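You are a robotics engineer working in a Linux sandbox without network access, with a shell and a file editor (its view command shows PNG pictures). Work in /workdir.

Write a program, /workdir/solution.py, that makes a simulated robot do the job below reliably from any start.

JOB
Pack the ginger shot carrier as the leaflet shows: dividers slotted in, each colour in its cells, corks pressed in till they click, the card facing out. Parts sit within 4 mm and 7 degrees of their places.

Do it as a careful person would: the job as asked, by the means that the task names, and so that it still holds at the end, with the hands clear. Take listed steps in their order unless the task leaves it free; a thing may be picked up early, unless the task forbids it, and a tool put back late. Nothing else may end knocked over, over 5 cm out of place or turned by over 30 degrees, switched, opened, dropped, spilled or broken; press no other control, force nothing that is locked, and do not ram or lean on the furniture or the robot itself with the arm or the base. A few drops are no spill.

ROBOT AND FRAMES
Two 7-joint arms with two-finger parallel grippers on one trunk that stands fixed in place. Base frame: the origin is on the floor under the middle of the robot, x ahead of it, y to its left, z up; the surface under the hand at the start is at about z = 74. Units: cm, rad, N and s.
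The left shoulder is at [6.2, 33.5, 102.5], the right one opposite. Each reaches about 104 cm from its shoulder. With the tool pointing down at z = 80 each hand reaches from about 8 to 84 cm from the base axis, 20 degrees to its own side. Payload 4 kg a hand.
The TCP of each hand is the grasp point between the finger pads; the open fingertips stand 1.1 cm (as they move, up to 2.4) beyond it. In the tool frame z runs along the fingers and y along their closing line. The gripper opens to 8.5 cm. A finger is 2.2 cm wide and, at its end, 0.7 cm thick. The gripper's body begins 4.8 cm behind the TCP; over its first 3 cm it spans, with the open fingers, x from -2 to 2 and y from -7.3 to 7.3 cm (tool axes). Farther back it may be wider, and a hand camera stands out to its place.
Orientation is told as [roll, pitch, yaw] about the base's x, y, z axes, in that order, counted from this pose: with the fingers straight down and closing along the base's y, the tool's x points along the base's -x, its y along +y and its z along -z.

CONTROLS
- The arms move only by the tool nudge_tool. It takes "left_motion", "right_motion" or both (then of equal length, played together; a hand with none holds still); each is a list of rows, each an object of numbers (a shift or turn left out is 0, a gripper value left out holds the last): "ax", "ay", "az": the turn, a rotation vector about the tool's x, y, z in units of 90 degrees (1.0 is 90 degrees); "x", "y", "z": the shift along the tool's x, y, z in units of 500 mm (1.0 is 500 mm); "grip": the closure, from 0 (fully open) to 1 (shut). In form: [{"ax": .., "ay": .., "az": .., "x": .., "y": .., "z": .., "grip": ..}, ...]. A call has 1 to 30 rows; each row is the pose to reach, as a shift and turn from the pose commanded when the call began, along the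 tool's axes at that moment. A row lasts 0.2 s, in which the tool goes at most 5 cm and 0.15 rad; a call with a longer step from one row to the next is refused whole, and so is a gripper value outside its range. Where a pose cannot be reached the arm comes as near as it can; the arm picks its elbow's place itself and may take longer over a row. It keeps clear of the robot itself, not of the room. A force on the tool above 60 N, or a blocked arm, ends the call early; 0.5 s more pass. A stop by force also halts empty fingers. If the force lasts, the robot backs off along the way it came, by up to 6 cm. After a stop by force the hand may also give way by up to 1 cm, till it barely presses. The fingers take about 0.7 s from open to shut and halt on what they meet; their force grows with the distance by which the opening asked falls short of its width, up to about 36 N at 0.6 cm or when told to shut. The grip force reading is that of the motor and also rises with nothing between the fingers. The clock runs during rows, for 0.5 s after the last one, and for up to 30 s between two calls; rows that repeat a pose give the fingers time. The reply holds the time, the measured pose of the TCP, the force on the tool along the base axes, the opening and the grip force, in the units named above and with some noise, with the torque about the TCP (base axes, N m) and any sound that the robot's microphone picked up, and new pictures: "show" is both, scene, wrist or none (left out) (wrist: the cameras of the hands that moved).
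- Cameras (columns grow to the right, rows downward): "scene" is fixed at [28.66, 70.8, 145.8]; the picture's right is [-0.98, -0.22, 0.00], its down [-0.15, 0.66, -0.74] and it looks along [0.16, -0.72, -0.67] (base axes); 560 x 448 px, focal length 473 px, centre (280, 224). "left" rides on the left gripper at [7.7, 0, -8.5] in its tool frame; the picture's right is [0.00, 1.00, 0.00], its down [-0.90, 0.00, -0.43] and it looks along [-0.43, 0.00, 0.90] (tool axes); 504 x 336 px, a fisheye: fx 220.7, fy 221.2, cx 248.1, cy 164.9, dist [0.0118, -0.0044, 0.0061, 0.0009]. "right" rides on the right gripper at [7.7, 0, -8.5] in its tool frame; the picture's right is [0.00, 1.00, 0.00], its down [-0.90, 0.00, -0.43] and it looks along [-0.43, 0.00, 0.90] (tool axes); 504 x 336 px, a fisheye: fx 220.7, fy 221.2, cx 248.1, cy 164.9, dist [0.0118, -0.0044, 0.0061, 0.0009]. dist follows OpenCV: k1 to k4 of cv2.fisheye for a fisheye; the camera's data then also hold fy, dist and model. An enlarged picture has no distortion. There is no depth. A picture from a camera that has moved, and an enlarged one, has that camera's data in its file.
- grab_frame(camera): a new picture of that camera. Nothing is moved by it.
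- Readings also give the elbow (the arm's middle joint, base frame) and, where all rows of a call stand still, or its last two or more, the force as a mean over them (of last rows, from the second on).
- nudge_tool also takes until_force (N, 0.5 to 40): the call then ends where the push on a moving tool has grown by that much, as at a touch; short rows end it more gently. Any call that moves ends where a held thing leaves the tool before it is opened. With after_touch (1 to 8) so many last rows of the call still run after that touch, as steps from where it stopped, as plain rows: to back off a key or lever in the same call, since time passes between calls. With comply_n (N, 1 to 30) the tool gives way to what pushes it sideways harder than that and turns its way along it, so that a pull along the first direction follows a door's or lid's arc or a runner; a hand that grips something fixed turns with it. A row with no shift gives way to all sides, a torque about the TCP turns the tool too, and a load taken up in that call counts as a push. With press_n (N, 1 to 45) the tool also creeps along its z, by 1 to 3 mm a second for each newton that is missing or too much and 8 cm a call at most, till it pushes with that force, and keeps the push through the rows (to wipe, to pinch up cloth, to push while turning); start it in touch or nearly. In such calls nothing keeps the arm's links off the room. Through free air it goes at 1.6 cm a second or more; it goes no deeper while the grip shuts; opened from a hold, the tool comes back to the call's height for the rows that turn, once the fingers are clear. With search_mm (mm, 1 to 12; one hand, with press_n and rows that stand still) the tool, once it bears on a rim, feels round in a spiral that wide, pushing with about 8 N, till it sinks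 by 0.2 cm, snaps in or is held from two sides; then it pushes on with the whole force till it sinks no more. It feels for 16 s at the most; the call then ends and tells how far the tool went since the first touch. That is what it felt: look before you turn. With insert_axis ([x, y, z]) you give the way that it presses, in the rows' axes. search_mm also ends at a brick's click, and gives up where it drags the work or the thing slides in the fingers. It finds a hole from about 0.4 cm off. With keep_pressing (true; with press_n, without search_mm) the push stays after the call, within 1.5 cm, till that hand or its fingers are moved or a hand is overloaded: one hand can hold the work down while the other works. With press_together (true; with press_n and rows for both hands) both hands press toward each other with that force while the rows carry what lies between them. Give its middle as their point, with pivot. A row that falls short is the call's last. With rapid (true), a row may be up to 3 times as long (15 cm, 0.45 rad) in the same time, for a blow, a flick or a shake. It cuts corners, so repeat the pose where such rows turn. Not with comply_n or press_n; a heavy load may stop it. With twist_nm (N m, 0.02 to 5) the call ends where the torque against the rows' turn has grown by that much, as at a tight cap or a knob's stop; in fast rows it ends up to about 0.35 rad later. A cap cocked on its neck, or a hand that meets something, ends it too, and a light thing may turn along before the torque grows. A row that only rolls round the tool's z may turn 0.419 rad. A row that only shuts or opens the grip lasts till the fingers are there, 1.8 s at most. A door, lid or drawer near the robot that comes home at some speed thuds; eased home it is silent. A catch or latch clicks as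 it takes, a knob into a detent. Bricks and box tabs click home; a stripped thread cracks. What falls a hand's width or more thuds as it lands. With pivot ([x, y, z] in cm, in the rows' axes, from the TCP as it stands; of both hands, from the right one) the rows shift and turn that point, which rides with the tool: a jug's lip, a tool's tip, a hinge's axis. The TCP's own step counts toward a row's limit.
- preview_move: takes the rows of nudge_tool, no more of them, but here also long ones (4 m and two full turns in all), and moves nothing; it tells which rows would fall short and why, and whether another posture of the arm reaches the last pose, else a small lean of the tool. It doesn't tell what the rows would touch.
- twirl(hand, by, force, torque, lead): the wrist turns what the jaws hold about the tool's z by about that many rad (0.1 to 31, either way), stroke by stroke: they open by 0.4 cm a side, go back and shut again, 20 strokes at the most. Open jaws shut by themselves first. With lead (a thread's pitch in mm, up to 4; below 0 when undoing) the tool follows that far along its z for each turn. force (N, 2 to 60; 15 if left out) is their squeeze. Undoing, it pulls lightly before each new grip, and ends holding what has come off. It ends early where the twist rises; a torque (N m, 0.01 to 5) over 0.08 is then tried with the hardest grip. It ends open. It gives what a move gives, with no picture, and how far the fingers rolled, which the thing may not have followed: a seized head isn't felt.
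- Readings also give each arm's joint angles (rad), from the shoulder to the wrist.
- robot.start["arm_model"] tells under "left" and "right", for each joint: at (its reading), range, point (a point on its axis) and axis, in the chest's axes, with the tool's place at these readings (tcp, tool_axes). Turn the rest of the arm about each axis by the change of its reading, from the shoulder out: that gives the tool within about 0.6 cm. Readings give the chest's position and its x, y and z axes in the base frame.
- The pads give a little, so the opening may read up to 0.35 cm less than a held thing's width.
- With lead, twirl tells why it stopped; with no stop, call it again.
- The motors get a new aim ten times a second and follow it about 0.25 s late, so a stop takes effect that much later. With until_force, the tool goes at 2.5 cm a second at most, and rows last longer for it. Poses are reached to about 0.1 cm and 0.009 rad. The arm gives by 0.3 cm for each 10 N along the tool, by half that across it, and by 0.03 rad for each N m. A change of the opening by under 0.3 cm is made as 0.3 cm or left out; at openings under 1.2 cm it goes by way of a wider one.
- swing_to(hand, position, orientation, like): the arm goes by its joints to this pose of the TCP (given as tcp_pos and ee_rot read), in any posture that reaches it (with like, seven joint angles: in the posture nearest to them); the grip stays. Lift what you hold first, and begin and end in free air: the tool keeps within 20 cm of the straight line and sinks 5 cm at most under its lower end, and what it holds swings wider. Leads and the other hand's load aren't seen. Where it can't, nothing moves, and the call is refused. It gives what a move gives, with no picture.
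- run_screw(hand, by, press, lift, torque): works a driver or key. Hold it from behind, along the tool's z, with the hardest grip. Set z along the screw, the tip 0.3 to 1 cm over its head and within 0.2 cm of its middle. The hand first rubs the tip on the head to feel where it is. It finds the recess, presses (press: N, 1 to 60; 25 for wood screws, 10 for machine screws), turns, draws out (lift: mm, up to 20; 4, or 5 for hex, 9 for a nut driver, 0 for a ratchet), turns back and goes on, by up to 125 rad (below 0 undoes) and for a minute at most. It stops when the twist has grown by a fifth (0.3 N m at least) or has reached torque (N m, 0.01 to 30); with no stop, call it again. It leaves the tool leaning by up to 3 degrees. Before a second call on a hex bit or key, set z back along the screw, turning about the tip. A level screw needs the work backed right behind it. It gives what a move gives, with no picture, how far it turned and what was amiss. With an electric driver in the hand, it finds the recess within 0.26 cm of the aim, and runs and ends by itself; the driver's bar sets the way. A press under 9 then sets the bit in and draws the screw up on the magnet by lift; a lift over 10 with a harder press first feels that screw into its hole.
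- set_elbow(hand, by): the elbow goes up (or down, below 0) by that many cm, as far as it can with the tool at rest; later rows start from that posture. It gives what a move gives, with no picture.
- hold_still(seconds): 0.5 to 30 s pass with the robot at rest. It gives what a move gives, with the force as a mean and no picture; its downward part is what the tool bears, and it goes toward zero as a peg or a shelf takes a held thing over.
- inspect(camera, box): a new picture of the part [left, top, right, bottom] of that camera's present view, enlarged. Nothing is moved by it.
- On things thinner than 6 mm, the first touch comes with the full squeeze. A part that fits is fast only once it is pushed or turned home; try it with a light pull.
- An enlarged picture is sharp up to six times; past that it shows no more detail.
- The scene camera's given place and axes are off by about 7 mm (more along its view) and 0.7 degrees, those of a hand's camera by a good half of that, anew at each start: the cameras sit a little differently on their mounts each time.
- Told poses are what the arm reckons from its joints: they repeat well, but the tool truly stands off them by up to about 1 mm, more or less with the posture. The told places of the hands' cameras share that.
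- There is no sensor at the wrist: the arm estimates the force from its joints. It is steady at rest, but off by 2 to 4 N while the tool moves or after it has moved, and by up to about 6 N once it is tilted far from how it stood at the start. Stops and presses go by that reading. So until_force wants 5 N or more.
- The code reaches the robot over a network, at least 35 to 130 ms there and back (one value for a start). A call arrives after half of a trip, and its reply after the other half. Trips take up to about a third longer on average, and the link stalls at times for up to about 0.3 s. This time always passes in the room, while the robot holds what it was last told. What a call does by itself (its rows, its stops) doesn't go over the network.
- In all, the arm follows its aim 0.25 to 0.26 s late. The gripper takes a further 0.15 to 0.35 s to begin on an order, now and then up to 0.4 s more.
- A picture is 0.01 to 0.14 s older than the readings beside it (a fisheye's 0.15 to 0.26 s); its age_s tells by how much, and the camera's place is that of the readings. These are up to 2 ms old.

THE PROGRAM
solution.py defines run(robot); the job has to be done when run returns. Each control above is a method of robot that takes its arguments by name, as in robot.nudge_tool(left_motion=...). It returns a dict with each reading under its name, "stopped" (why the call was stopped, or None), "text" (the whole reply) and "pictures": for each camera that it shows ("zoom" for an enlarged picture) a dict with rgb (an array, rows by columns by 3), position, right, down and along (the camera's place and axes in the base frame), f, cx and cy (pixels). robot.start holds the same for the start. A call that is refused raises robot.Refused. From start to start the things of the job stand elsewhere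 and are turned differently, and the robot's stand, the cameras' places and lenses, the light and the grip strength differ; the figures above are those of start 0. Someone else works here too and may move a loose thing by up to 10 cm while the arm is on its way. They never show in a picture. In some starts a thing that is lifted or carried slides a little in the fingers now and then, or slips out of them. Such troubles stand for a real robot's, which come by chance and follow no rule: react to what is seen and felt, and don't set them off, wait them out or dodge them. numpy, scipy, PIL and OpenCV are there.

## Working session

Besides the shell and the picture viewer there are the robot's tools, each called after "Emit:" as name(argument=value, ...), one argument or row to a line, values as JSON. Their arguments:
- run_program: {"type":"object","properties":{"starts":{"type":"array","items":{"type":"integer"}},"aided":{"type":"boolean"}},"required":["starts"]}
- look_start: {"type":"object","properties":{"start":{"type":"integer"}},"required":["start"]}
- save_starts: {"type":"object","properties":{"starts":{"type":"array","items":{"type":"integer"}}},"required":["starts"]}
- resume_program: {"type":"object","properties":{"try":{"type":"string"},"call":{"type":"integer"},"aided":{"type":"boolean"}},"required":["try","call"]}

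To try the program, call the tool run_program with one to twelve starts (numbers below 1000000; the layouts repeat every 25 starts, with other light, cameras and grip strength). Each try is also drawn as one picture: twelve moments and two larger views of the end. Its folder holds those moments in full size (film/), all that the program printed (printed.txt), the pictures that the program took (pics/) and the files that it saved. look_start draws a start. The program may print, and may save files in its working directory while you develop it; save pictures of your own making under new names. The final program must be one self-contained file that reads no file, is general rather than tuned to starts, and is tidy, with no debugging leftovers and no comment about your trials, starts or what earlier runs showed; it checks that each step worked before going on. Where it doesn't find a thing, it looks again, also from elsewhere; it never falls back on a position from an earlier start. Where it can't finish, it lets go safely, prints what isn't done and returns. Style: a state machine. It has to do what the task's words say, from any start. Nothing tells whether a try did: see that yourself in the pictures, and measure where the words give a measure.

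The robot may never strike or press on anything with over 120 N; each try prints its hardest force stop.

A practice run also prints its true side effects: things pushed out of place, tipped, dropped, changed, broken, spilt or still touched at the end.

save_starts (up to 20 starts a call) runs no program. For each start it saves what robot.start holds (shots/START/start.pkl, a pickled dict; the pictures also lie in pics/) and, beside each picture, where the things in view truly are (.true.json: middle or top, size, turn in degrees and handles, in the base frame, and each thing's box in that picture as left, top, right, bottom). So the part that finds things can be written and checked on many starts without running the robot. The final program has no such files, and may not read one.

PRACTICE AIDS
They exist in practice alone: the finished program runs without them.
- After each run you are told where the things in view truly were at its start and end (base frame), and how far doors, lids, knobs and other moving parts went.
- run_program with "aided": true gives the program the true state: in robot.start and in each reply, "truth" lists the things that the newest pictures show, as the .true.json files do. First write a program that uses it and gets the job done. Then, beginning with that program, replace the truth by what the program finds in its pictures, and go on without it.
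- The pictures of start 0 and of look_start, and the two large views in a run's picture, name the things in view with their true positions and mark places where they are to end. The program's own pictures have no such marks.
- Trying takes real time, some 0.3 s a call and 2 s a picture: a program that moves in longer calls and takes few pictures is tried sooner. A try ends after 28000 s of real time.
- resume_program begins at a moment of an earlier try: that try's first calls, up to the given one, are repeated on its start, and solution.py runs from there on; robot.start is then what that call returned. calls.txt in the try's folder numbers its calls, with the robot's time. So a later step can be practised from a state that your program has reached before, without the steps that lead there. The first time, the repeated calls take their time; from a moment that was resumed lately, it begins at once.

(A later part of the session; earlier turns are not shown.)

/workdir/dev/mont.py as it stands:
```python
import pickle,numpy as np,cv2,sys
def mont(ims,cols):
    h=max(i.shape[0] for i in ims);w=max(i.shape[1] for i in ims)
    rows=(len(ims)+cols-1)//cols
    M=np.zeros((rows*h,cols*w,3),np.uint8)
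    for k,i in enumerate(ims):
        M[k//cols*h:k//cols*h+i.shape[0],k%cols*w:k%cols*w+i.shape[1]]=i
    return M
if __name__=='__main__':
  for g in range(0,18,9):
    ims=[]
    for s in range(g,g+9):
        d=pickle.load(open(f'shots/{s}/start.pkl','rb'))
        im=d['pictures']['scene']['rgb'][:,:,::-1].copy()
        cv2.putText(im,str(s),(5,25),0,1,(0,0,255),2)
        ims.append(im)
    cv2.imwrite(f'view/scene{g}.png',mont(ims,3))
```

Emit:
run_program(
  starts=[2000,2001,2002,2003,2004,2005,2006,2007,2008,2009,2010,2011],
  aided=false,
)

```text
start 2000: the program ran to its end; ended at 940 s after 561 calls; force stops 0; side effects: none; picture: runs/041_start2000/film.png
truly, at the start (base frame, cm): short divider middle [48.0, 34.0, 78.1], turned -90.0 degrees; short divider middle [48.0, 20.0, 78.1], turned -90.0 degrees; handle divider middle [57.0, 27.0, 81.2], turned -90.0 degrees; ginger shot bottle middle [40.4, -27.6, 79.6], turned -174.0 degrees; ginger shot bottle middle [38.2, 38.0, 79.6], turned 78.0 degrees; turmeric shot bottle middle [50.1, -32.3, 79.6], turned -113.0 degrees; turmeric shot bottle middle [51.3, -20.8, 79.6], turned -69.0 degrees; beetroot shot bottle middle [27.5, 22.3, 79.6], turned -174.0 degrees; beetroot shot bottle middle [34.3, -26.0, 79.6], turned -96.0 degrees; label card middle [57.5, 1.0, 77.6], turned -90.0 degrees; cork stopper middle [49.9, -37.6, 76.3], turned -4.0 degrees; cork stopper middle [63.1, -24.8, 75.3], turned 133.0 degrees; cork stopper middle [69.0, -33.0, 75.3], turned 80.0 degrees; cork stopper middle [25.4, -22.6, 76.3], turned 11.0 degrees; cork stopper middle [36.4, -42.1, 75.4], turned -170.0 degrees; cork stopper middle [66.2, -19.8, 75.3], turned -43.0 degrees
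truly, at the end (base frame, cm): short divider middle [43.1, 3.6, 78.7], turned -180.0 degrees; short divider middle [43.1, -1.5, 78.7], turned 0.0 degrees; handle divider middle [43.1, 1.1, 81.8], turned -90.0 degrees; ginger shot bottle middle [45.5, 6.2, 80.2], turned 97.0 degrees; ginger shot bottle middle [40.5, 6.3, 80.2], turned -12.0 degrees; turmeric shot bottle middle [40.6, 1.2, 80.2], turned 67.0 degrees; turmeric shot bottle middle [45.7, 1.1, 80.2], turned -159.0 degrees; beetroot shot bottle middle [45.5, -4.1, 80.2], turned -84.0 degrees; beetroot shot bottle middle [40.6, -4.0, 80.2], turned -6.0 degrees; label card middle [37.1, 1.1, 79.6], turned -90.0 degrees; cork stopper middle [45.7, 1.1, 84.9], turned -169.0 degrees; cork stopper middle [40.5, 6.3, 84.9], turned -48.0 degrees; cork stopper middle [45.5, -4.1, 84.9], turned -39.0 degrees; cork stopper middle [45.5, 6.2, 84.9], turned -168.0 degrees; cork stopper middle [40.6, -4.0, 84.9], turned 136.0 degrees; cork stopper middle [40.6, 1.2, 84.9], turned 77.0 degrees
The carrier is packed.

start 2001: the program ran to its end; ended at 841 s after 533 calls; force stops 1, the hardest at 74 N; side effects: none; picture: runs/041_start2001/film.png
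truly, at the start (base frame, cm): short divider middle [53.0, 29.0, 78.1], turned -90.0 degrees; short divider middle [53.0, 15.0, 78.1], turned -90.0 degrees; handle divider middle [62.0, 22.0, 81.2], turned -90.0 degrees; ginger shot bottle middle [37.1, -17.5, 79.6], turned 45.0 degrees; ginger shot bottle middle [57.9, 11.1, 79.6], turned 112.0 degrees; turmeric shot bottle middle [53.6, -50.1, 75.9], turned -176.0 degrees; turmeric shot bottle middle [35.5, -26.3, 79.6], turned -109.0 degrees; beetroot shot bottle middle [39.9, 16.8, 79.6], turned -143.0 degrees; beetroot shot bottle middle [33.7, -37.9, 79.6], turned -164.0 degrees; label card middle [62.5, -4.0, 77.6], turned -90.0 degrees; cork stopper middle [37.3, -2.4, 76.3], turned 157.0 degrees; cork stopper middle [53.2, -26.5, 76.3], turned 5.0 degrees; cork stopper middle [42.8, -24.1, 76.3], turned 127.0 degrees; cork stopper middle [38.5, -44.0, 76.3], turned 134.0 degrees; cork stopper middle [44.8, -32.9, 76.3], turned -141.0 degrees; cork stopper middle [51.6, -37.4, 76.3], turned 73.0 degrees
truly, at the end (base frame, cm): short divider middle [48.2, -1.4, 78.7], turned -180.0 degrees; short divider middle [48.2, -6.5, 78.7], turned 0.0 degrees; handle divider middle [48.1, -4.0, 81.8], turned -90.0 degrees; ginger shot bottle middle [50.8, 1.3, 80.2], turned -45.0 degrees; ginger shot bottle middle [45.7, 1.2, 80.2], turned 23.0 degrees; turmeric shot bottle middle [45.8, -3.9, 80.2], turned 110.0 degrees; turmeric shot bottle middle [50.7, -4.0, 80.2], turned 161.0 degrees; beetroot shot bottle middle [50.6, -9.0, 80.2], turned -49.0 degrees; beetroot shot bottle middle [45.8, -9.0, 80.2], turned -74.0 degrees; label card middle [42.2, -4.0, 79.6], turned -90.0 degrees; cork stopper middle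 [50.8, 1.3, 84.9], turned -23.0 degrees; cork stopper middle [50.7, -4.0, 84.9], turned -178.0 degrees; cork stopper middle [45.7, 1.2, 84.9], turned -52.0 degrees; cork stopper middle [45.8, -9.0, 84.9], turned -48.0 degrees; cork stopper middle [45.8, -3.9, 84.9], turned 39.0 degrees; cork stopper middle [50.6, -9.0, 84.9], turned -122.0 degrees
The cork slipped out of the fingers.
The carrier is packed.

start 2002: the program ran to its end; ended at 826 s after 502 calls; force stops 0; side effects: none; picture: runs/041_start2002/film.png
truly, at the start (base frame, cm): short divider middle [48.0, 39.0, 78.1], turned -90.0 degrees; short divider middle [48.0, 25.0, 78.1], turned -90.0 degrees; handle divider middle [57.0, 32.0, 81.2], turned -90.0 degrees; ginger shot bottle middle [30.6, 9.9, 79.6], turned -121.0 degrees; ginger shot bottle middle [36.2, 44.9, 79.6], turned 39.0 degrees; turmeric shot bottle middle [29.3, -5.8, 79.6], turned 96.0 degrees; turmeric shot bottle middle [30.8, -13.0, 79.6], turned -176.0 degrees; beetroot shot bottle middle [52.6, 22.3, 79.6], turned -165.0 degrees; beetroot shot bottle middle [49.0, -22.4, 79.6], turned -79.0 degrees; label card middle [57.5, 6.0, 77.6], turned -90.0 degrees; cork stopper middle [38.9, -15.1, 76.3], turned -20.0 degrees; cork stopper middle [26.0, -20.1, 76.3], turned 88.0 degrees; cork stopper middle [33.7, -30.7, 76.3], turned 52.0 degrees; cork stopper middle [38.5, -21.2, 76.3], turned -105.0 degrees; cork stopper middle [42.7, -32.0, 76.3], turned -11.0 degrees; cork stopper middle [63.5, -30.1, 75.2], turned 73.0 degrees
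truly, at the end (base frame, cm): short divider middle [43.0, 8.7, 78.7], turned -180.0 degrees; short divider middle [43.1, 3.5, 78.7], turned 0.0 degrees; handle divider middle [43.0, 6.1, 81.8], turned -90.0 degrees; ginger shot bottle middle [45.7, 11.3, 80.2], turned 59.0 degrees; ginger shot bottle middle [40.5, 11.4, 80.2], turned -142.0 degrees; turmeric shot bottle middle [45.7, 6.2, 80.2], turned 6.0 degrees; turmeric shot bottle middle [40.6, 6.2, 80.2], turned 3.0 degrees; beetroot shot bottle middle [45.6, 1.1, 80.2], turned -75.0 degrees; beetroot shot bottle middle [40.6, 1.1, 80.2], turned 11.0 degrees; label card middle [37.2, 6.1, 79.6], turned -90.0 degrees; cork stopper middle [45.6, 1.1, 84.9], turned -176.0 degrees; cork stopper middle [40.5, 11.4, 84.9], turned -94.0 degrees; cork stopper middle [45.7, 6.2, 84.9], turned -128.0 degrees; cork stopper middle [45.7, 11.3, 84.9], turned 76.0 degrees; cork stopper middle [40.6, 6.2, 84.9], turned 168.0 degrees; cork stopper middle [40.6, 1.1, 84.9], turned -127.0 degrees
The carrier is packed.

start 2003: the program ran to its end; ended at 824 s after 490 calls; force stops 0; side effects: none; picture: runs/041_start2003/film.png
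truly, at the start (base frame, cm): short divider middle [53.0, 39.0, 78.1], turned -90.0 degrees; short divider middle [53.0, 25.0, 78.1], turned -90.0 degrees; handle divider middle [62.0, 32.0, 81.2], turned -90.0 degrees; ginger shot bottle middle [32.2, -28.2, 79.6], turned 87.0 degrees; ginger shot bottle middle [60.9, 45.6, 79.6], turned 49.0 degrees; turmeric shot bottle middle [54.8, -21.5, 79.6], turned -18.0 degrees; turmeric shot bottle middle [33.3, 1.5, 79.6], turned -119.0 degrees; beetroot shot bottle middle [44.6, 40.8, 79.6], turned 17.0 degrees; beetroot shot bottle middle [35.8, -13.1, 79.6], turned -166.0 degrees; label card middle [62.5, 6.0, 77.6], turned -90.0 degrees; cork stopper middle [72.6, -14.8, 75.2], turned -73.0 degrees; cork stopper middle [53.6, -14.4, 76.3], turned -58.0 degrees; cork stopper middle [51.4, -33.7, 76.3], turned -9.0 degrees; cork stopper middle [57.3, -34.3, 76.3], turned -151.0 degrees; cork stopper middle [46.5, -21.4, 76.3], turned 7.0 degrees; cork stopper middle [68.4, -27.4, 75.3], turned -8.0 degrees
truly, at the end (base frame, cm): short divider middle [48.0, 8.7, 78.7], turned -180.0 degrees; short divider middle [48.1, 3.5, 78.7], turned 0.0 degrees; handle divider middle [48.0, 6.1, 81.8], turned -90.0 degrees; ginger shot bottle middle [50.5, 11.3, 80.2], turned -34.0 degrees; ginger shot bottle middle [45.6, 11.3, 80.2], turned -41.0 degrees; turmeric shot bottle middle [45.7, 6.1, 80.2], turned 73.0 degrees; turmeric shot bottle middle [50.6, 6.1, 80.2], turned 61.0 degrees; beetroot shot bottle middle [45.5, 1.0, 80.2], turned -73.0 degrees; beetroot shot bottle middle [50.7, 0.9, 80.2], turned 15.0 degrees; label card middle [42.1, 6.1, 79.6], turned -90.0 degrees; cork stopper middle [45.5, 1.0, 84.9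], turned 38.0 degrees; cork stopper middle [50.5, 11.3, 84.9], turned -149.0 degrees; cork stopper middle [45.7, 6.1, 84.9], turned 172.0 degrees; cork stopper middle [50.7, 0.9, 84.9], turned 28.0 degrees; cork stopper middle [45.6, 11.3, 84.9], turned -174.0 degrees; cork stopper middle [50.6, 6.1, 84.9], turned 172.0 degrees
The carrier is packed.

start 2004: the program ran to its end; ended at 864 s after 535 calls; force stops 0; side effects: none; picture: runs/041_start2004/film.png
truly, at the start (base frame, cm): short divider middle [53.0, 39.0, 78.1], turned -90.0 degrees; short divider middle [53.0, 25.0, 78.1], turned -90.0 degrees; handle divider middle [62.0, 32.0, 81.2], turned -90.0 degrees; ginger shot bottle middle [37.5, 17.7, 79.6], turned 53.0 degrees; ginger shot bottle middle [72.8, 40.3, 75.9], turned -88.0 degrees; turmeric shot bottle middle [48.1, -19.3, 79.6], turned 133.0 degrees; turmeric shot bottle middle [54.3, -34.3, 79.6], turned -166.0 degrees; beetroot shot bottle middle [48.5, 26.9, 79.6], turned 115.0 degrees; beetroot shot bottle middle [39.9, -27.8, 79.6], turned 178.0 degrees; label card middle [62.5, 6.0, 77.6], turned -90.0 degrees; cork stopper middle [38.0, 0.9, 76.3], turned -168.0 degrees; cork stopper middle [58.3, -19.4, 76.3], turned 175.0 degrees; cork stopper middle [50.2, -24.9, 76.3], turned 6.0 degrees; cork stopper middle [56.5, -12.7, 76.3], turned -55.0 degrees; cork stopper middle [40.9, -9.0, 76.3], turned 138.0 degrees; cork stopper middle [68.0, -20.7, 75.3], turned 87.0 degrees
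truly, at the end (base frame, cm): short divider middle [48.0, 8.7, 78.7], turned -180.0 degrees; short divider middle [48.0, 3.6, 78.7], turned 0.0 degrees; handle divider middle [48.0, 6.1, 81.8], turned -90.0 degrees; ginger shot bottle middle [50.6, 11.2, 80.2], turned -127.0 degrees; ginger shot bottle middle [45.6, 11.3, 80.2], turned 170.0 degrees; turmeric shot bottle middle [50.4, 6.2, 80.2], turned 43.0 degrees; turmeric shot bottle middle [45.7, 6.2, 80.2], turned 15.0 degrees; beetroot shot bottle middle [50.7, 1.0, 80.2], turned -149.0 degrees; beetroot shot bottle middle [45.7, 1.1, 80.2], turned -92.0 degrees; label card middle [42.2, 6.2, 79.6], turned -90.0 degrees; cork stopper middle [50.6, 11.2, 84.9], turned 12.0 degrees; cork stopper middle [45.7, 6.2, 84.9], turned -4.0 degrees; cork stopper middle [45.7, 1.1, 84.9], turned 129.0 degrees; cork stopper middle [50.4, 6.2, 84.9], turned 128.0 degrees; cork stopper middle [45.6, 11.3, 84.9], turned -42.0 degrees; cork stopper middle [50.7, 1.0, 84.9], turned -93.0 degrees
The carrier is packed.

start 2005: the program ran to its end; ended at 1124 s after 666 calls; force stops 0; side effects: none; picture: runs/041_start2005/film.png
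truly, at the start (base frame, cm): short divider middle [53.0, 29.0, 78.1], turned -90.0 degrees; short divider middle [53.0, 15.0, 78.1], turned -90.0 degrees; handle divider middle [62.0, 22.0, 81.2], turned -90.0 degrees; ginger shot bottle middle [56.8, -25.6, 79.6], turned 45.0 degrees; ginger shot bottle middle [42.9, 23.6, 79.6], turned -33.0 degrees; turmeric shot bottle middle [37.5, -50.1, 75.9], turned -8.0 degrees; turmeric shot bottle middle [48.4, -24.1, 79.6], turned 14.0 degrees; beetroot shot bottle middle [30.2, 9.9, 79.6], turned 7.0 degrees; beetroot shot bottle middle [45.9, -37.3, 79.6], turned 91.0 degrees; label card middle [62.5, -4.0, 77.6], turned -90.0 degrees; cork stopper middle [61.0, 10.0, 76.3], turned 14.0 degrees; cork stopper middle [50.6, -30.5, 76.3], turned -59.0 degrees; cork stopper middle [37.8, -12.0, 76.3], turned -64.0 degrees; cork stopper middle [61.6, -50.1, 75.3], turned -3.0 degrees; cork stopper middle [39.6, -25.5, 76.3], turned 72.0 degrees; cork stopper middle [68.8, -23.9, 75.4], turned -69.0 degrees
truly, at the end (base frame, cm): short divider middle [48.0, -1.4, 78.7], turned -180.0 degrees; short divider middle [48.1, -6.5, 78.7], turned 0.0 degrees; handle divider middle [48.0, -3.9, 81.8], turned -90.0 degrees; ginger shot bottle middle [50.7, 1.2, 80.2], turned -42.0 degrees; ginger shot bottle middle [45.5, 1.1, 80.2], turned -123.0 degrees; turmeric shot bottle middle [45.7, -3.9, 80.2], turned -174.0 degrees; turmeric shot bottle middle [50.6, -4.0, 80.2], turned -75.0 degrees; beetroot shot bottle middle [50.7, -9.0, 80.2], turned -173.0 degrees; beetroot shot bottle middle [45.7, -9.1, 80.2], turned -180.0 degrees; label card middle [42.2, -3.9, 79.6], turned -90.0 degrees; cork stopper middle [45.5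, 1.1, 84.9], turned -76.0 degrees; cork stopper middle [45.7, -3.9, 84.9], turned 122.0 degrees; cork stopper middle [50.7, 1.2, 84.9], turned 116.0 degrees; cork stopper middle [50.7, -9.0, 84.9], turned 10.0 degrees; cork stopper middle [50.6, -4.0, 84.9], turned -15.0 degrees; cork stopper middle [45.7, -9.1, 84.9], turned -80.0 degrees
The turmeric bottle slipped out of the fingers.
The carrier is packed.

start 2006: the program ran to its end; ended at 900 s after 558 calls; force stops 0; side effects: none; picture: runs/041_start2006/film.png
truly, at the start (base frame, cm): short divider middle [48.0, 34.0, 78.1], turned -90.0 degrees; short divider middle [48.0, 20.0, 78.1], turned -90.0 degrees; handle divider middle [57.0, 27.0, 81.2], turned -90.0 degrees; ginger shot bottle middle [30.4, 6.6, 79.6], turned 15.0 degrees; ginger shot bottle middle [52.9, 20.3, 79.6], turned -166.0 degrees; turmeric shot bottle middle [42.0, -25.4, 79.6], turned 59.0 degrees; turmeric shot bottle middle [40.2, -45.8, 75.9], turned 177.0 degrees; beetroot shot bottle middle [36.8, 39.4, 79.6], turned 103.0 degrees; beetroot shot bottle middle [26.6, -0.8, 79.6], turned -81.0 degrees; label card middle [57.5, 1.0, 77.6], turned -90.0 degrees; cork stopper middle [50.3, -32.5, 76.3], turned -1.0 degrees; cork stopper middle [37.0, -44.7, 75.3], turned -49.0 degrees; cork stopper middle [31.9, -14.3, 76.3], turned -22.0 degrees; cork stopper middle [36.7, -18.9, 76.3], turned -176.0 degrees; cork stopper middle [34.1, -24.6, 76.3], turned -108.0 degrees; cork stopper middle [69.9, -29.8, 75.3], turned 51.0 degrees
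truly, at the end (base frame, cm): short divider middle [43.1, 3.6, 78.7], turned 0.0 degrees; short divider middle [43.0, -1.5, 78.7], turned 0.0 degrees; handle divider middle [43.0, 1.0, 81.8], turned -90.0 degrees; ginger shot bottle middle [45.7, 6.3, 80.2], turned -165.0 degrees; ginger shot bottle middle [40.6, 6.3, 80.2], turned 14.0 degrees; turmeric shot bottle middle [45.7, 1.1, 80.2], turned -31.0 degrees; turmeric shot bottle middle [40.6, 1.1, 80.2], turned 8.0 degrees; beetroot shot bottle middle [40.5, -4.0, 80.2], turned 14.0 degrees; beetroot shot bottle middle [45.5, -3.9, 80.2], turned 99.0 degrees; label card middle [37.1, 1.1, 79.6], turned -90.0 degrees; cork stopper middle [40.6, 1.1, 84.9], turned 180.0 degrees; cork stopper middle [45.5, -3.9, 84.9], turned 64.0 degrees; cork stopper middle [45.7, 6.3, 84.9], turned -109.0 degrees; cork stopper middle [40.6, 6.3, 84.9], turned 2.0 degrees; cork stopper middle [45.7, 1.1, 84.9], turned 75.0 degrees; cork stopper middle [40.5, -4.0, 84.9], turned 174.0 degrees
The carrier is packed.

start 2007: the program ran to its end; ended at 925 s after 541 calls; force stops 0; side effects: none; picture: runs/041_start2007/film.png
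truly, at the start (base frame, cm): short divider middle [53.0, 39.0, 78.1], turned -90.0 degrees; short divider middle [53.0, 25.0, 78.1], turned -90.0 degrees; handle divider middle [62.0, 32.0, 81.2], turned -90.0 degrees; ginger shot bottle middle [36.5, 5.7, 79.6], turned 170.0 degrees; ginger shot bottle middle [32.9, 34.3, 79.6], turned 51.0 degrees; turmeric shot bottle middle [44.5, -24.2, 79.6], turned 21.0 degrees; turmeric shot bottle middle [50.0, -17.9, 79.6], turned -101.0 degrees; beetroot shot bottle middle [46.1, 29.8, 79.6], turned 72.0 degrees; beetroot shot bottle middle [54.0, -25.9, 79.6], turned -165.0 degrees; label card middle [62.5, 6.0, 77.6], turned -90.0 degrees; cork stopper middle [30.5, -9.3, 76.3], turned -22.0 degrees; cork stopper middle [68.7, -13.0, 75.4], turned -91.0 degrees; cork stopper middle [38.9, -10.8, 76.3], turned 72.0 degrees; cork stopper middle [72.7, -22.9, 75.3], turned 120.0 degrees; cork stopper middle [43.6, -30.8, 76.3], turned -44.0 degrees; cork stopper middle [45.4, -36.7, 75.4], turned 172.0 degrees
truly, at the end (base frame, cm): short divider middle [48.1, 8.6, 78.7], turned 180.0 degrees; short divider middle [48.1, 3.5, 78.7], turned 0.0 degrees; handle divider middle [48.1, 6.1, 81.8], turned -90.0 degrees; ginger shot bottle middle [50.6, 11.2, 80.2], turned -10.0 degrees; ginger shot bottle middle [45.6, 11.3, 80.2], turned -70.0 degrees; turmeric shot bottle middle [45.6, 6.2, 80.2], turned -159.0 degrees; turmeric shot bottle middle [50.5, 6.1, 80.2], turned 169.0 degrees; beetroot shot bottle middle [50.5, 1.1, 80.2], turned 162.0 degrees; beetroot shot bottle middle [45.7, 1.0, 80.2], turned -75.0 degrees; label card middle [42.1, 6.1, 79.6], turned -90.0 degrees; cork stopper middle [45.6, 11.3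, 84.9], turned 157.0 degrees; cork stopper middle [50.5, 1.1, 84.9], turned 90.0 degrees; cork stopper middle [50.6, 11.2, 84.9], turned -106.0 degrees; cork stopper middle [45.6, 6.2, 84.9], turned -140.0 degrees; cork stopper middle [50.5, 6.1, 84.9], turned 135.0 degrees; cork stopper middle [45.7, 1.0, 84.9], turned -149.0 degrees
The carrier is packed.

start 2008: the program ran to its end; ended at 927 s after 549 calls; force stops 0; side effects: none; picture: runs/041_start2008/film.png
truly, at the start (base frame, cm): short divider middle [48.0, 34.0, 78.1], turned -90.0 degrees; short divider middle [48.0, 20.0, 78.1], turned -90.0 degrees; handle divider middle [57.0, 27.0, 81.2], turned -90.0 degrees; ginger shot bottle middle [27.9, 5.4, 79.6], turned -120.0 degrees; ginger shot bottle middle [53.0, 38.5, 79.6], turned -106.0 degrees; turmeric shot bottle middle [68.4, -27.3, 75.9], turned -89.0 degrees; turmeric shot bottle middle [31.3, -5.8, 79.6], turned -43.0 degrees; beetroot shot bottle middle [33.1, -13.6, 79.6], turned 162.0 degrees; beetroot shot bottle middle [25.8, -23.6, 79.6], turned 114.0 degrees; label card middle [57.5, 1.0, 77.6], turned -90.0 degrees; cork stopper middle [46.7, -25.5, 76.3], turned 59.0 degrees; cork stopper middle [52.2, -39.5, 76.3], turned 154.0 degrees; cork stopper middle [25.3, -9.9, 76.3], turned 25.0 degrees; cork stopper middle [52.8, -29.3, 76.3], turned -32.0 degrees; cork stopper middle [38.0, -37.5, 76.3], turned 54.0 degrees; cork stopper middle [61.5, -43.0, 75.2], turned -151.0 degrees
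truly, at the end (base frame, cm): short divider middle [43.1, 3.6, 78.7], turned 0.0 degrees; short divider middle [43.1, -1.4, 78.7], turned 180.0 degrees; handle divider middle [43.1, 1.1, 81.8], turned -90.0 degrees; ginger shot bottle middle [45.6, 6.3, 80.2], turned 60.0 degrees; ginger shot bottle middle [40.7, 6.1, 80.2], turned 74.0 degrees; turmeric shot bottle middle [40.7, 1.2, 80.2], turned -76.0 degrees; turmeric shot bottle middle [45.6, 1.1, 80.2], turned 136.0 degrees; beetroot shot bottle middle [45.7, -4.1, 80.2], turned 72.0 degrees; beetroot shot bottle middle [40.6, -3.9, 80.2], turned -65.0 degrees; label card middle [37.2, 1.0, 79.6], turned -90.0 degrees; cork stopper middle [40.7, 6.1, 84.9], turned -122.0 degrees; cork stopper middle [45.7, -4.1, 84.9], turned -23.0 degrees; cork stopper middle [45.6, 6.3, 84.9], turned -155.0 degrees; cork stopper middle [45.6, 1.1, 84.9], turned 152.0 degrees; cork stopper middle [40.7, 1.2, 84.9], turned -127.0 degrees; cork stopper middle [40.6, -3.9, 84.9], turned -42.0 degrees
The carrier is packed.

start 2009: the program ran to its end; ended at 890 s after 581 calls; force stops 0; side effects: none; picture: runs/041_start2009/film.png
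truly, at the start (base frame, cm): short divider middle [53.0, 34.0, 78.1], turned -90.0 degrees; short divider middle [53.0, 20.0, 78.1], turned -90.0 degrees; handle divider middle [62.0, 27.0, 81.2], turned -90.0 degrees; ginger shot bottle middle [35.6, 12.4, 79.6], turned -20.0 degrees; ginger shot bottle middle [34.9, 5.6, 79.6], turned -97.0 degrees; turmeric shot bottle middle [36.4, -4.1, 79.6], turned 125.0 degrees; turmeric shot bottle middle [31.9, -20.4, 79.6], turned 49.0 degrees; beetroot shot bottle middle [37.4, 28.5, 79.6], turned -157.0 degrees; beetroot shot bottle middle [66.2, -46.4, 75.9], turned -179.0 degrees; label card middle [62.5, 1.0, 77.6], turned -90.0 degrees; cork stopper middle [51.0, -28.5, 76.3], turned -135.0 degrees; cork stopper middle [33.1, -30.1, 76.3], turned -74.0 degrees; cork stopper middle [68.0, -33.3, 75.3], turned -49.0 degrees; cork stopper middle [54.9, -39.8, 76.3], turned -78.0 degrees; cork stopper middle [44.0, -28.0, 76.3], turned 100.0 degrees; cork stopper middle [56.9, -25.6, 76.3], turned 135.0 degrees
truly, at the end (base frame, cm): short divider middle [48.2, 3.6, 78.7], turned 180.0 degrees; short divider middle [48.1, -1.5, 78.7], turned 0.0 degrees; handle divider middle [48.1, 1.0, 81.8], turned -90.0 degrees; ginger shot bottle middle [45.6, 6.3, 80.2], turned 161.0 degrees; ginger shot bottle middle [50.7, 6.3, 80.2], turned 83.0 degrees; turmeric shot bottle middle [50.5, 1.1, 80.2], turned -56.0 degrees; turmeric shot bottle middle [45.7, 1.1, 80.2], turned 139.0 degrees; beetroot shot bottle middle [50.6, -3.9, 80.2], turned -67.0 degrees; beetroot shot bottle middle [45.7, -4.0, 80.2], turned -11.0 degrees; label card middle [42.2, 1.1, 79.6], turned -90.0 degrees; cork stopper middle [50.5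, 1.1, 84.9], turned 48.0 degrees; cork stopper middle [45.7, 1.1, 84.9], turned 104.0 degrees; cork stopper middle [50.6, -3.9, 84.9], turned 129.0 degrees; cork stopper middle [45.7, -4.0, 84.9], turned 105.0 degrees; cork stopper middle [45.6, 6.3, 84.9], turned -79.0 degrees; cork stopper middle [50.7, 6.3, 84.9], turned -43.0 degrees
The handle divider slipped out of the fingers.
The carrier is packed.

start 2010: the program ran to its end; ended at 924 s after 557 calls; force stops 0; side effects: none; picture: runs/041_start2010/film.png
truly, at the start (base frame, cm): short divider middle [58.0, 34.0, 78.1], turned -90.0 degrees; short divider middle [58.0, 20.0, 78.1], turned -90.0 degrees; handle divider middle [67.0, 27.0, 81.2], turned -90.0 degrees; ginger shot bottle middle [45.9, -33.9, 79.6], turned 132.0 degrees; ginger shot bottle middle [50.5, 20.6, 79.6], turned -178.0 degrees; turmeric shot bottle middle [41.4, -4.8, 79.6], turned -138.0 degrees; turmeric shot bottle middle [78.5, -32.8, 75.9], turned -86.0 degrees; beetroot shot bottle middle [62.9, 47.9, 75.9], turned -4.0 degrees; beetroot shot bottle middle [45.0, -24.8, 79.6], turned -10.0 degrees; label card middle [67.5, 1.0, 77.6], turned -90.0 degrees; cork stopper middle [54.4, -29.4, 76.3], turned -67.0 degrees; cork stopper middle [36.9, -24.0, 76.3], turned 177.0 degrees; cork stopper middle [52.0, -37.4, 76.3], turned 166.0 degrees; cork stopper middle [46.9, -46.3, 75.3], turned 2.0 degrees; cork stopper middle [60.7, -19.7, 76.3], turned -179.0 degrees; cork stopper middle [57.4, -38.6, 76.3], turned 140.0 degrees
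truly, at the end (base frame, cm): short divider middle [53.1, 3.6, 78.7], turned 180.0 degrees; short divider middle [53.1, -1.5, 78.7], turned 0.0 degrees; handle divider middle [53.1, 1.1, 81.8], turned -90.0 degrees; ginger shot bottle middle [50.5, 6.1, 80.2], turned -138.0 degrees; ginger shot bottle middle [55.6, 6.2, 80.2], turned 2.0 degrees; turmeric shot bottle middle [55.7, 1.2, 80.2], turned 42.0 degrees; turmeric shot bottle middle [50.7, 1.1, 80.2], turned -97.0 degrees; beetroot shot bottle middle [50.8, -4.0, 80.2], turned -37.0 degrees; beetroot shot bottle middle [55.6, -3.9, 80.2], turned 170.0 degrees; label card middle [47.2, 1.1, 79.6], turned -90.0 degrees; cork stopper middle [55.7, 1.2, 84.9], turned 115.0 degrees; cork stopper middle [50.5, 6.1, 84.9], turned 0.0 degrees; cork stopper middle [50.7, 1.1, 84.9], turned -14.0 degrees; cork stopper middle [50.8, -4.0, 84.9], turned 17.0 degrees; cork stopper middle [55.6, 6.2, 84.9], turned 91.0 degrees; cork stopper middle [55.6, -3.9, 84.9], turned -40.0 degrees
The carrier is packed.

start 2011: the program ran to its end; ended at 827 s after 502 calls; force stops 0; side effects: none; picture: runs/041_start2011/film.png
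truly, at the start (base frame, cm): short divider middle [48.0, 34.0, 78.1], turned -90.0 degrees; short divider middle [48.0, 20.0, 78.1], turned -90.0 degrees; handle divider middle [57.0, 27.0, 81.2], turned -90.0 degrees; ginger shot bottle middle [27.3, 7.0, 79.6], turned -109.0 degrees; ginger shot bottle middle [27.1, 27.8, 79.6], turned -120.0 degrees; turmeric shot bottle middle [28.2, -8.6, 79.6], turned 111.0 degrees; turmeric shot bottle middle [29.1, -17.7, 79.6], turned 118.0 degrees; beetroot shot bottle middle [40.5, 21.4, 79.6], turned 115.0 degrees; beetroot shot bottle middle [30.2, -26.1, 79.6], turned 55.0 degrees; label card middle [57.5, 1.0, 77.6], turned -90.0 degrees; cork stopper middle [50.9, -41.4, 75.3], turned 20.0 degrees; cork stopper middle [41.0, -23.1, 76.3], turned -107.0 degrees; cork stopper middle [42.6, -34.9, 76.3], turned 43.0 degrees; cork stopper middle [49.9, -35.9, 76.3], turned -98.0 degrees; cork stopper middle [63.5, -33.6, 75.2], turned -79.0 degrees; cork stopper middle [51.6, -22.3, 76.3], turned 74.0 degrees
truly, at the end (base frame, cm): short divider middle [43.1, 3.6, 78.7], turned 0.0 degrees; short divider middle [43.2, -1.4, 78.7], turned 0.0 degrees; handle divider middle [43.1, 1.1, 81.8], turned -90.0 degrees; ginger shot bottle middle [45.8, 6.3, 80.2], turned 72.0 degrees; ginger shot bottle middle [40.6, 6.3, 80.2], turned 70.0 degrees; turmeric shot bottle middle [45.6, 1.2, 80.2], turned 21.0 degrees; turmeric shot bottle middle [40.7, 1.2, 80.2], turned -62.0 degrees; beetroot shot bottle middle [45.6, -3.9, 80.2], turned -155.0 degrees; beetroot shot bottle middle [40.7, -4.0, 80.2], turned 145.0 degrees; label card middle [37.2, 1.1, 79.6], turned -90.0 degrees; cork stopper middle [45.6, -3.9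, 84.9], turned 110.0 degrees; cork stopper middle [45.8, 6.3, 84.9], turned 155.0 degrees; cork stopper middle [45.6, 1.2, 84.9], turned -136.0 degrees; cork stopper middle [40.7, 1.2, 84.9], turned 111.0 degrees; cork stopper middle [40.7, -4.0, 84.9], turned 80.0 degrees; cork stopper middle [40.6, 6.3, 84.9], turned -105.0 degrees
The cork slipped out of the fingers.
The carrier is packed.
```

```bash
cd /workdir; ls runs/041_start2001; cat runs/041_start2001/printed.txt; grep -n -i -E "force|stop" runs/041_start2001/calls.txt | head -20; sed -n 1,5p runs/041_start2001/calls.txt; cat dev/ends.py
```

```text
calls.txt
film
film.png
pics
printed.txt
solution.py
The cork slipped out of the fingers.
The carrier is packed.
1 1.2 s nudge_tool
2 2.0 s nudge_tool
3 15.5 s swing_to
4 18.1 s swing_to
5 20.3 s nudge_tool
"""ends.py prefix out : the last wide look at the crate in each run"""
import sys,glob,cv2,json,numpy as np
from mont import mont
ims=[]
for d in sorted(glob.glob('/workdir/runs/'+sys.argv[1]+'*')):
    fs=sorted(glob.glob(d+'/pics/*zoom.png'),key=lambda f:int(f.split('/')[-1].split('_')[0]))
    im=cv2.resize(cv2.imread(fs[int(sys.argv[3]) if len(sys.argv)>3 else -4]),(330,330),interpolation=cv2.INTER_AREA)
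    cv2.putText(im,d.split('start')[1],(4,22),0,.8,(0,0,255),2); ims.append(im)
cv2.imwrite(sys.argv[2],mont(ims,4))
```

View /workdir/runs/041_start2001/film.png

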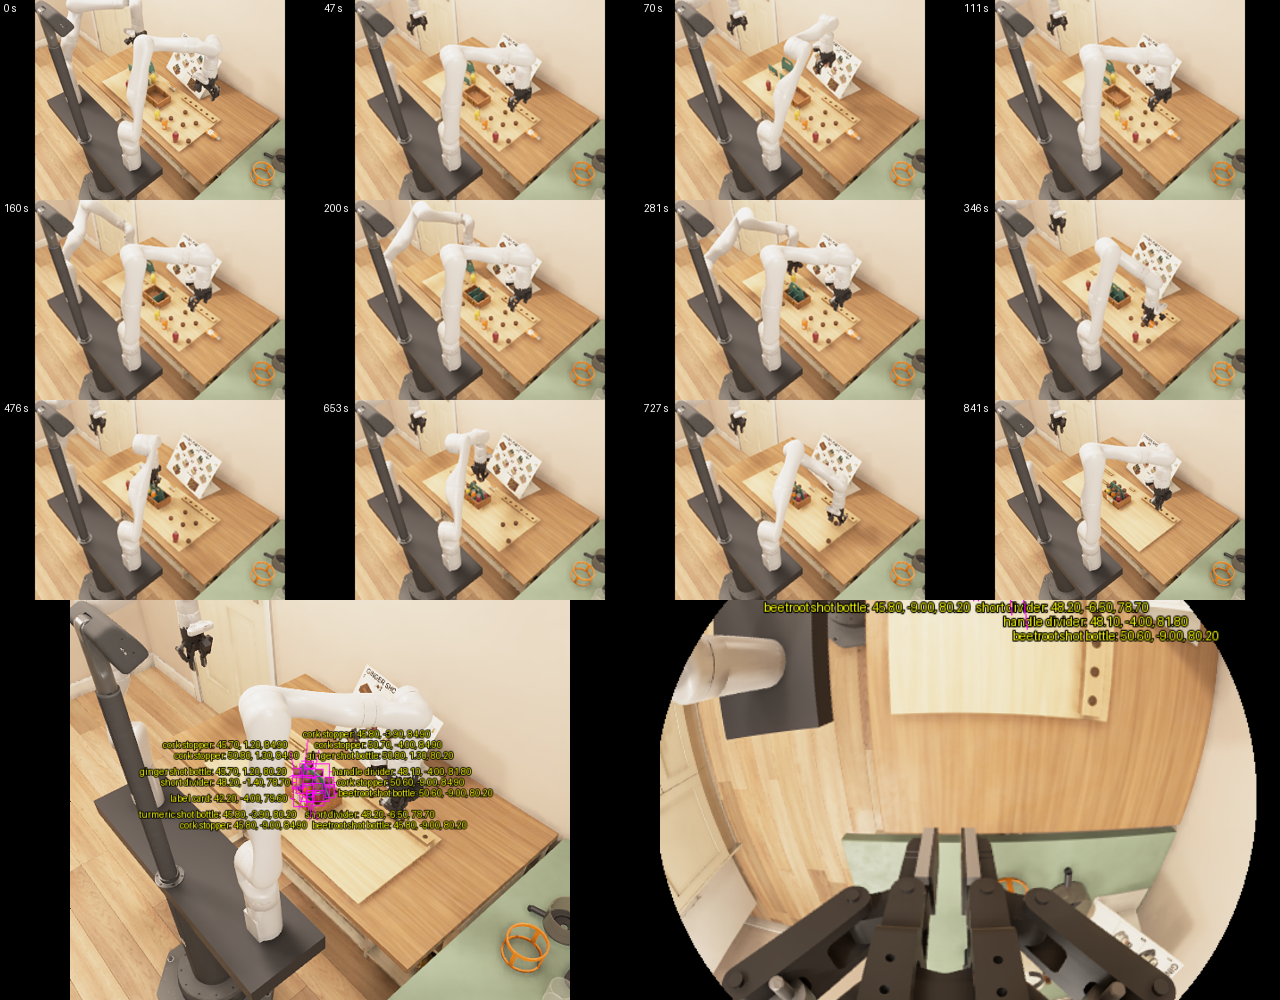

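```bash
cd /workdir; cp solution.py /tmp/solution_041.py; rm -rf /tmp/src_041; cp -r dev/src /tmp/src_041; cat dev/build.sh; ls dev; for d in runs/041_*; do echo $d $(sed -n 1,6p $d/calls.txt | tr '\n' ';'); done; cd dev; ./P ends.py 041 /workdir/view/e041.png -4
```

```text
#!/bin/bash
# [STOP_AT=n] [RESUME=runs/x/snapN.pkl] build.sh [extra dev file]  -> dev build with tracing
cd /workdir && cat dev/src/*.py dev/rec.py > solution.py && echo "STOP_AT=${STOP_AT:-99}" >> solution.py && echo "RESUME='$([ -n "$RESUME" ] && base64 -w0 $RESUME)'" >> solution.py && echo "BASE='$RESUME'" >> solution.py && cat dev/trace.py "$@" >> solution.py && python3 -c "import ast;ast.parse(open('solution.py').read())" && wc -l solution.py
L.sh
P
base0.py
build.sh
collect.py
crate0.py
crate1.py
data.py
ed.py
ends.py
errs.py
fall_all.sh
fallen.py
falls.py
fit0.py
geo.py
he0.npy
heL.npy
heR.npy
leaf.py
leaflets.pkl
meas.py
meas2.py
meas3.py
mm.py
mock.py
mont.py
mover.py
ov.py
rec.py
recal.py
rect.py
res.py
slides.py
slips.py
src
stock.py
stress.py
t1.py
t2.py
t3.py
t4.py
t5.py
tab.py
trace.py
why.py
whysnap.py
x_drop.py
x_slip.py
runs/041_start2000 1 1.3 s nudge_tool;2 2.4 s nudge_tool;3 16.5 s swing_to;4 19.4 s swing_to;5 21.6 s nudge_tool;6 21.7 s inspect;
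runs/041_start2001 1 1.2 s nudge_tool;2 2.0 s nudge_tool;3 15.5 s swing_to;4 18.1 s swing_to;5 20.3 s nudge_tool;6 20.3 s inspect;
runs/041_start2002 1 1.3 s nudge_tool;2 2.1 s nudge_tool;3 6.0 s swing_to;4 8.7 s swing_to;5 10.9 s nudge_tool;6 11.0 s inspect;
runs/041_start2003 1 1.3 s nudge_tool;2 2.5 s nudge_tool;3 6.1 s swing_to;4 8.7 s swing_to;5 11.0 s nudge_tool;6 11.1 s inspect;
runs/041_start2004 1 1.3 s nudge_tool;2 2.1 s nudge_tool;3 5.3 s swing_to;4 9.5 s swing_to;5 11.7 s nudge_tool;6 11.8 s inspect;
runs/041_start2005 1 1.3 s nudge_tool;2 2.1 s nudge_tool;3 6.1 s swing_to;4 8.7 s swing_to;5 11.0 s nudge_tool;6 11.0 s inspect;
runs/041_start2006 1 1.3 s nudge_tool;2 2.1 s nudge_tool;3 6.7 s swing_to;4 9.1 s swing_to;5 11.3 s nudge_tool;6 11.4 s inspect;
runs/041_start2007 1 1.0 s nudge_tool;2 2.0 s nudge_tool;3 5.3 s swing_to;4 8.3 s swing_to;5 10.6 s nudge_tool;6 10.6 s inspect;
runs/041_start2008 1 1.3 s nudge_tool;2 2.0 s nudge_tool;3 5.8 s swing_to;4 8.4 s swing_to;5 10.6 s nudge_tool;6 10.8 s inspect;
runs/041_start2009 1 1.3 s nudge_tool;2 2.1 s nudge_tool;3 5.6 s swing_to;4 8.1 s swing_to;5 10.3 s nudge_tool;6 10.5 s inspect;
runs/041_start2010 1 1.3 s nudge_tool;2 2.3 s nudge_tool;3 15.9 s swing_to;4 18.8 s swing_to;5 20.9 s nudge_tool;6 21.0 s inspect;
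runs/041_start2011 1 1.4 s nudge_tool;2 2.2 s nudge_tool;3 9.5 s swing_to;4 12.1 s swing_to;5 14.3 s nudge_tool;6 14.4 s inspect;
```

View /workdir/view/e041.png

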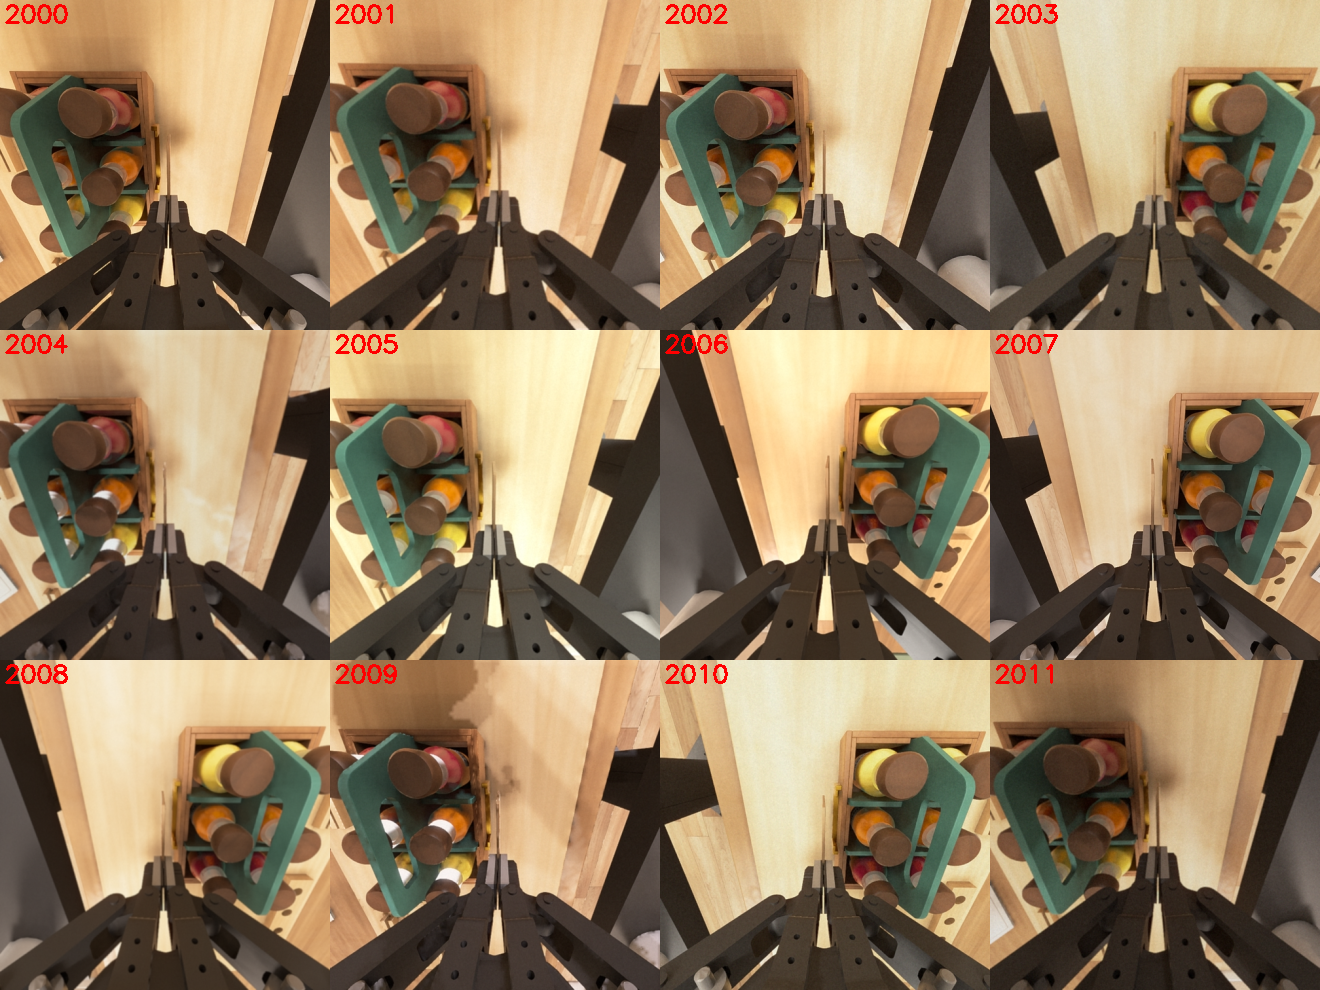

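```bash
cd /workdir; cat dev/trace.py; cat dev/rec.py; cat dev/L.sh
```

```text
# ---- dev tracing
def _truth_parts(T):
    out=[]
    for t in T or []:
        n=t['name']; sh={'shor':SHORT,'hand':HANDLE,'labe':CARD,'ging':GINGER,'turm':TURMERIC,'beet':BEETROOT,'cork':CORK}.get(n[:4])
        if sh is not None: out.append((sh,np.array(t['centre']),t['yaw'],t['tilt']))
    return out
def _centre(p): return p.frame(np.vstack(p.shape.hulls)[:,2].max()/2*Z)
def _desc(p,R=None):
    s=f"{p.shape.name[:4]}{_centre(p)} T{np.degrees(p.frame.tilt):.1f} m{p.match:.2f}"
    T=_truth_parts(getattr(R,'seen',None))
    if T and p.shape in STOCK:
        t=min(T,key=lambda t:np.linalg.norm(t[1]-_centre(p)))
        s+=f" |err{_centre(p)-t[1]} T{t[3]}"+('' if t[0] is p.shape else ' IS '+t[0].name)
    return s
def _snap(P,R):
    import io,os
    class K(_pickle.Pickler):
        def persistent_id(s,o):
            if o is R: return ('robot',)
            if isinstance(o,Shape): return ('shape',o.name)
            if isinstance(o,type) and globals().get(o.__name__) is o: return ('cls',o.__name__)
            if isinstance(o,View): return ('none',)
            if isinstance(o,np.ndarray) and o.size>50000: return ('none',)
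    f=P.__dict__.pop('find_crate',None); P._n=R.n
    with open(f'snap{R.n}.pkl','wb') as o: K(o).dump(P)
def _unsnap(b,R):
    import io,base64
    class U(_pickle.Unpickler):
        def persistent_load(s,p):
            if p[0]=='robot': return R
            if p[0]=='shape': return [v for v in globals().values() if isinstance(v,Shape) and v.name==p[1]][0]
            if p[0]=='cls': return globals()[p[1]]
    return U(io.BytesIO(base64.b64decode(b))).load()
def main(R):
    global Packer
    FITS=[]
    def wrapm(cls,name,after):
        f=getattr(cls,name)
        def g(self,*a,**k):
            t=_time.process_time(); r=f(self,*a,**k); after(self,a,k,r,_time.process_time()-t); return r
        setattr(cls,name,g)
    def state(name):
        f=getattr(Packer,name)
        def g(self):
            if name=='choose': _snap(self,R)
            R.tag=name; t=_time.process_time(); r=f(self); dt=_time.process_time()-t
            x=''
            if name=='choose' and r is State.GRASP:
                p=self.plan; x=f"[{self.places.index(self.place)}] {p.arm.side} {_desc(p.part)} grasp{p.grasp.pose} o{p.grasp.opening:.1f} packs={p.packs} "+(f"goal{p.goal.p} T{p.goal.tilt:.2f} yaw{p.goal_yaw:.2f}" if p.goal else "HAND-OVER")
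            if name=='study' and r is not State.STUDY: x=' '.join(f"{p.shape.name[:2]}({p.middle[0]:.0f},{p.middle[1]:.0f}|{p.match:.2f}"+(f" T{np.degrees(p.frame.tilt):.0f}" if p.frame.tilt>.02 else '')+')' for p in self.scene.loose)
            if name=='study' and r is State.STUDY: x=str(self.barren[-1])
            if name=='find_crate' and self.scene: x=f"{self.scene.crate.frame.p} {self.scene.crate.frame.yaw:.4f} m{self.scene.crate.match:.2f} off{self.arms[1].offset}"
            dbg(f"== {name}->{r.name} #{R.n} t{R.clock:.0f} cpu{dt:.1f} {x}")
            if name=='check' and self.place and self.places.index(self.place)>=STOP_AT: return State.FINISH
            return r
        setattr(Packer,name,g)
    for s in State:
        if s is not State.DONE: state(s.name.lower())
    def on_refit(self,a,k,r,dt):
        if R.tag in('study','survey','search'): return
        FITS.append((a[1][0].n,R.tag,r.shape.name,r.frame.p,r.frame.R,r.match,a[0].frame.p,a[0].frame.R))
        dbg(f"   fit#{a[1][0].n} {_desc(r,R)} d{r.middle-a[0].middle} rot{turn_vector(r.frame.R@a[0].frame.R.T)*100}")
    wrapm(Scene,'refit',on_refit)
    def on_view(self,a,k,r,dt): self.n=R.n
    wrapm(View,'__init__',on_view)
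    def on_move(self,a,k,r,dt):
        if R.tag in('insert','set_down','press') and ('until_force' in k or r): dbg(f"   move#{R.n} e{(self.pose-a[-1])*[1,1,1,100,100,100]} F{self.read('wrist_force')} M{self.read('moment')} o{self.opening} {r}")
        elif r: dbg(f"   move#{R.n} to{a[-1]} at{self.pose} q{self.joints} {r}")
    wrapm(Arm,'move',on_move)
    wrapm(Arm,'press',lambda s,a,k,r,dt: dbg(f"   press#{R.n} at{s.pose[:3]} F{s.read('wrist_force')} o{s.opening}"))
    wrapm(Arm,'grip',lambda s,a,k,r,dt: dbg(f"   grip#{R.n} {a[0]:.2f} -> {s.opening} f{s.read('finger_force')}"))
    if RESUME:
        open('base.txt','w').write(BASE)
        P=_unsnap(RESUME,R); [a.__dict__.setdefault('clicked',False) for a in P.arms]; R.n=P._n; P.find_crate=lambda:State.CHOOSE
    else: P=Packer(R)
    try: P.run()
    finally:
        _pickle.dump(dict(fits=FITS,arms={a.side:(a.offset,a.mount_error.p,a.mount_error.R) for a in P.arms},crate=P.scene and (P.scene.crate.frame.p,P.scene.crate.frame.R)),open('fits.pkl','wb'))

# ================= DEV TAIL (never in the final program) =================
import pickle as _pickle, time as _time, traceback as _tb
_LOG=open('log.txt','w')
np.set_printoptions(precision=2,suppress=True,linewidth=200)
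def dbg(*a): print(*a,file=_LOG,flush=True)
class Recorder:
    def __init__(s,robot):
        s._r=robot; s.Refused=robot.Refused; s.start=robot.start; s.calls=[]; s.tag=''; s.truth={}; s.n=0; s.clock=0
        s._keep('start',{},robot.start)
    def _keep(s,name,kw,r):
        c={k:v for k,v in r.items() if k!='pictures'}
        c['pictures']={k:{a:b for a,b in p.items() if a!='rgb'} for k,p in r.get('pictures',{}).items()}
        s.calls.append((name,kw,c,s.tag)); s.clock=r.get('clock',s.clock)
        t=r.get('truth')
        if t is not None: s.seen=t['things'] if isinstance(t,dict) else t
    def __getattr__(s,name):
        f=getattr(s._r,name)
        def g(**kw):
            s.n+=1
            if _time.process_time()>900: raise RuntimeError('dev time limit')
            try: r=f(**kw)
            except s.Refused as e:
                s.calls.append((name,kw,{'refused':str(e)},s.tag)); dbg('  REFUSED',name,e); raise
            s._keep(name,kw,r)
            ex=[l for l in r['text'].splitlines() if not l.startswith(('left_','right_','chest','clock')) and 'joints allow' not in l] if name not in('inspect','grab_frame') else []
            if ex: dbg(f'  #{s.n} t{s.clock}',ex)
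            return r
        return g
    def save(s): _pickle.dump(s.calls,open('calls.pkl','wb'))
def run(robot):
    rec=Recorder(robot)
    try: main(rec)
    except Exception: dbg(_tb.format_exc()); print(_tb.format_exc()[-600:])
    finally: rec.save()
#!/bin/bash
cut -c1-${W:-150} /workdir/runs/$1/log.txt | sed "s/stopped in row.*force on the tool.*/STOP/; s/hand out of reach.*/OOR/" | grep -v "^  #.*STOP"
```

```bash
cd /workdir; dev/build.sh
```

```text
2141 solution.py
```

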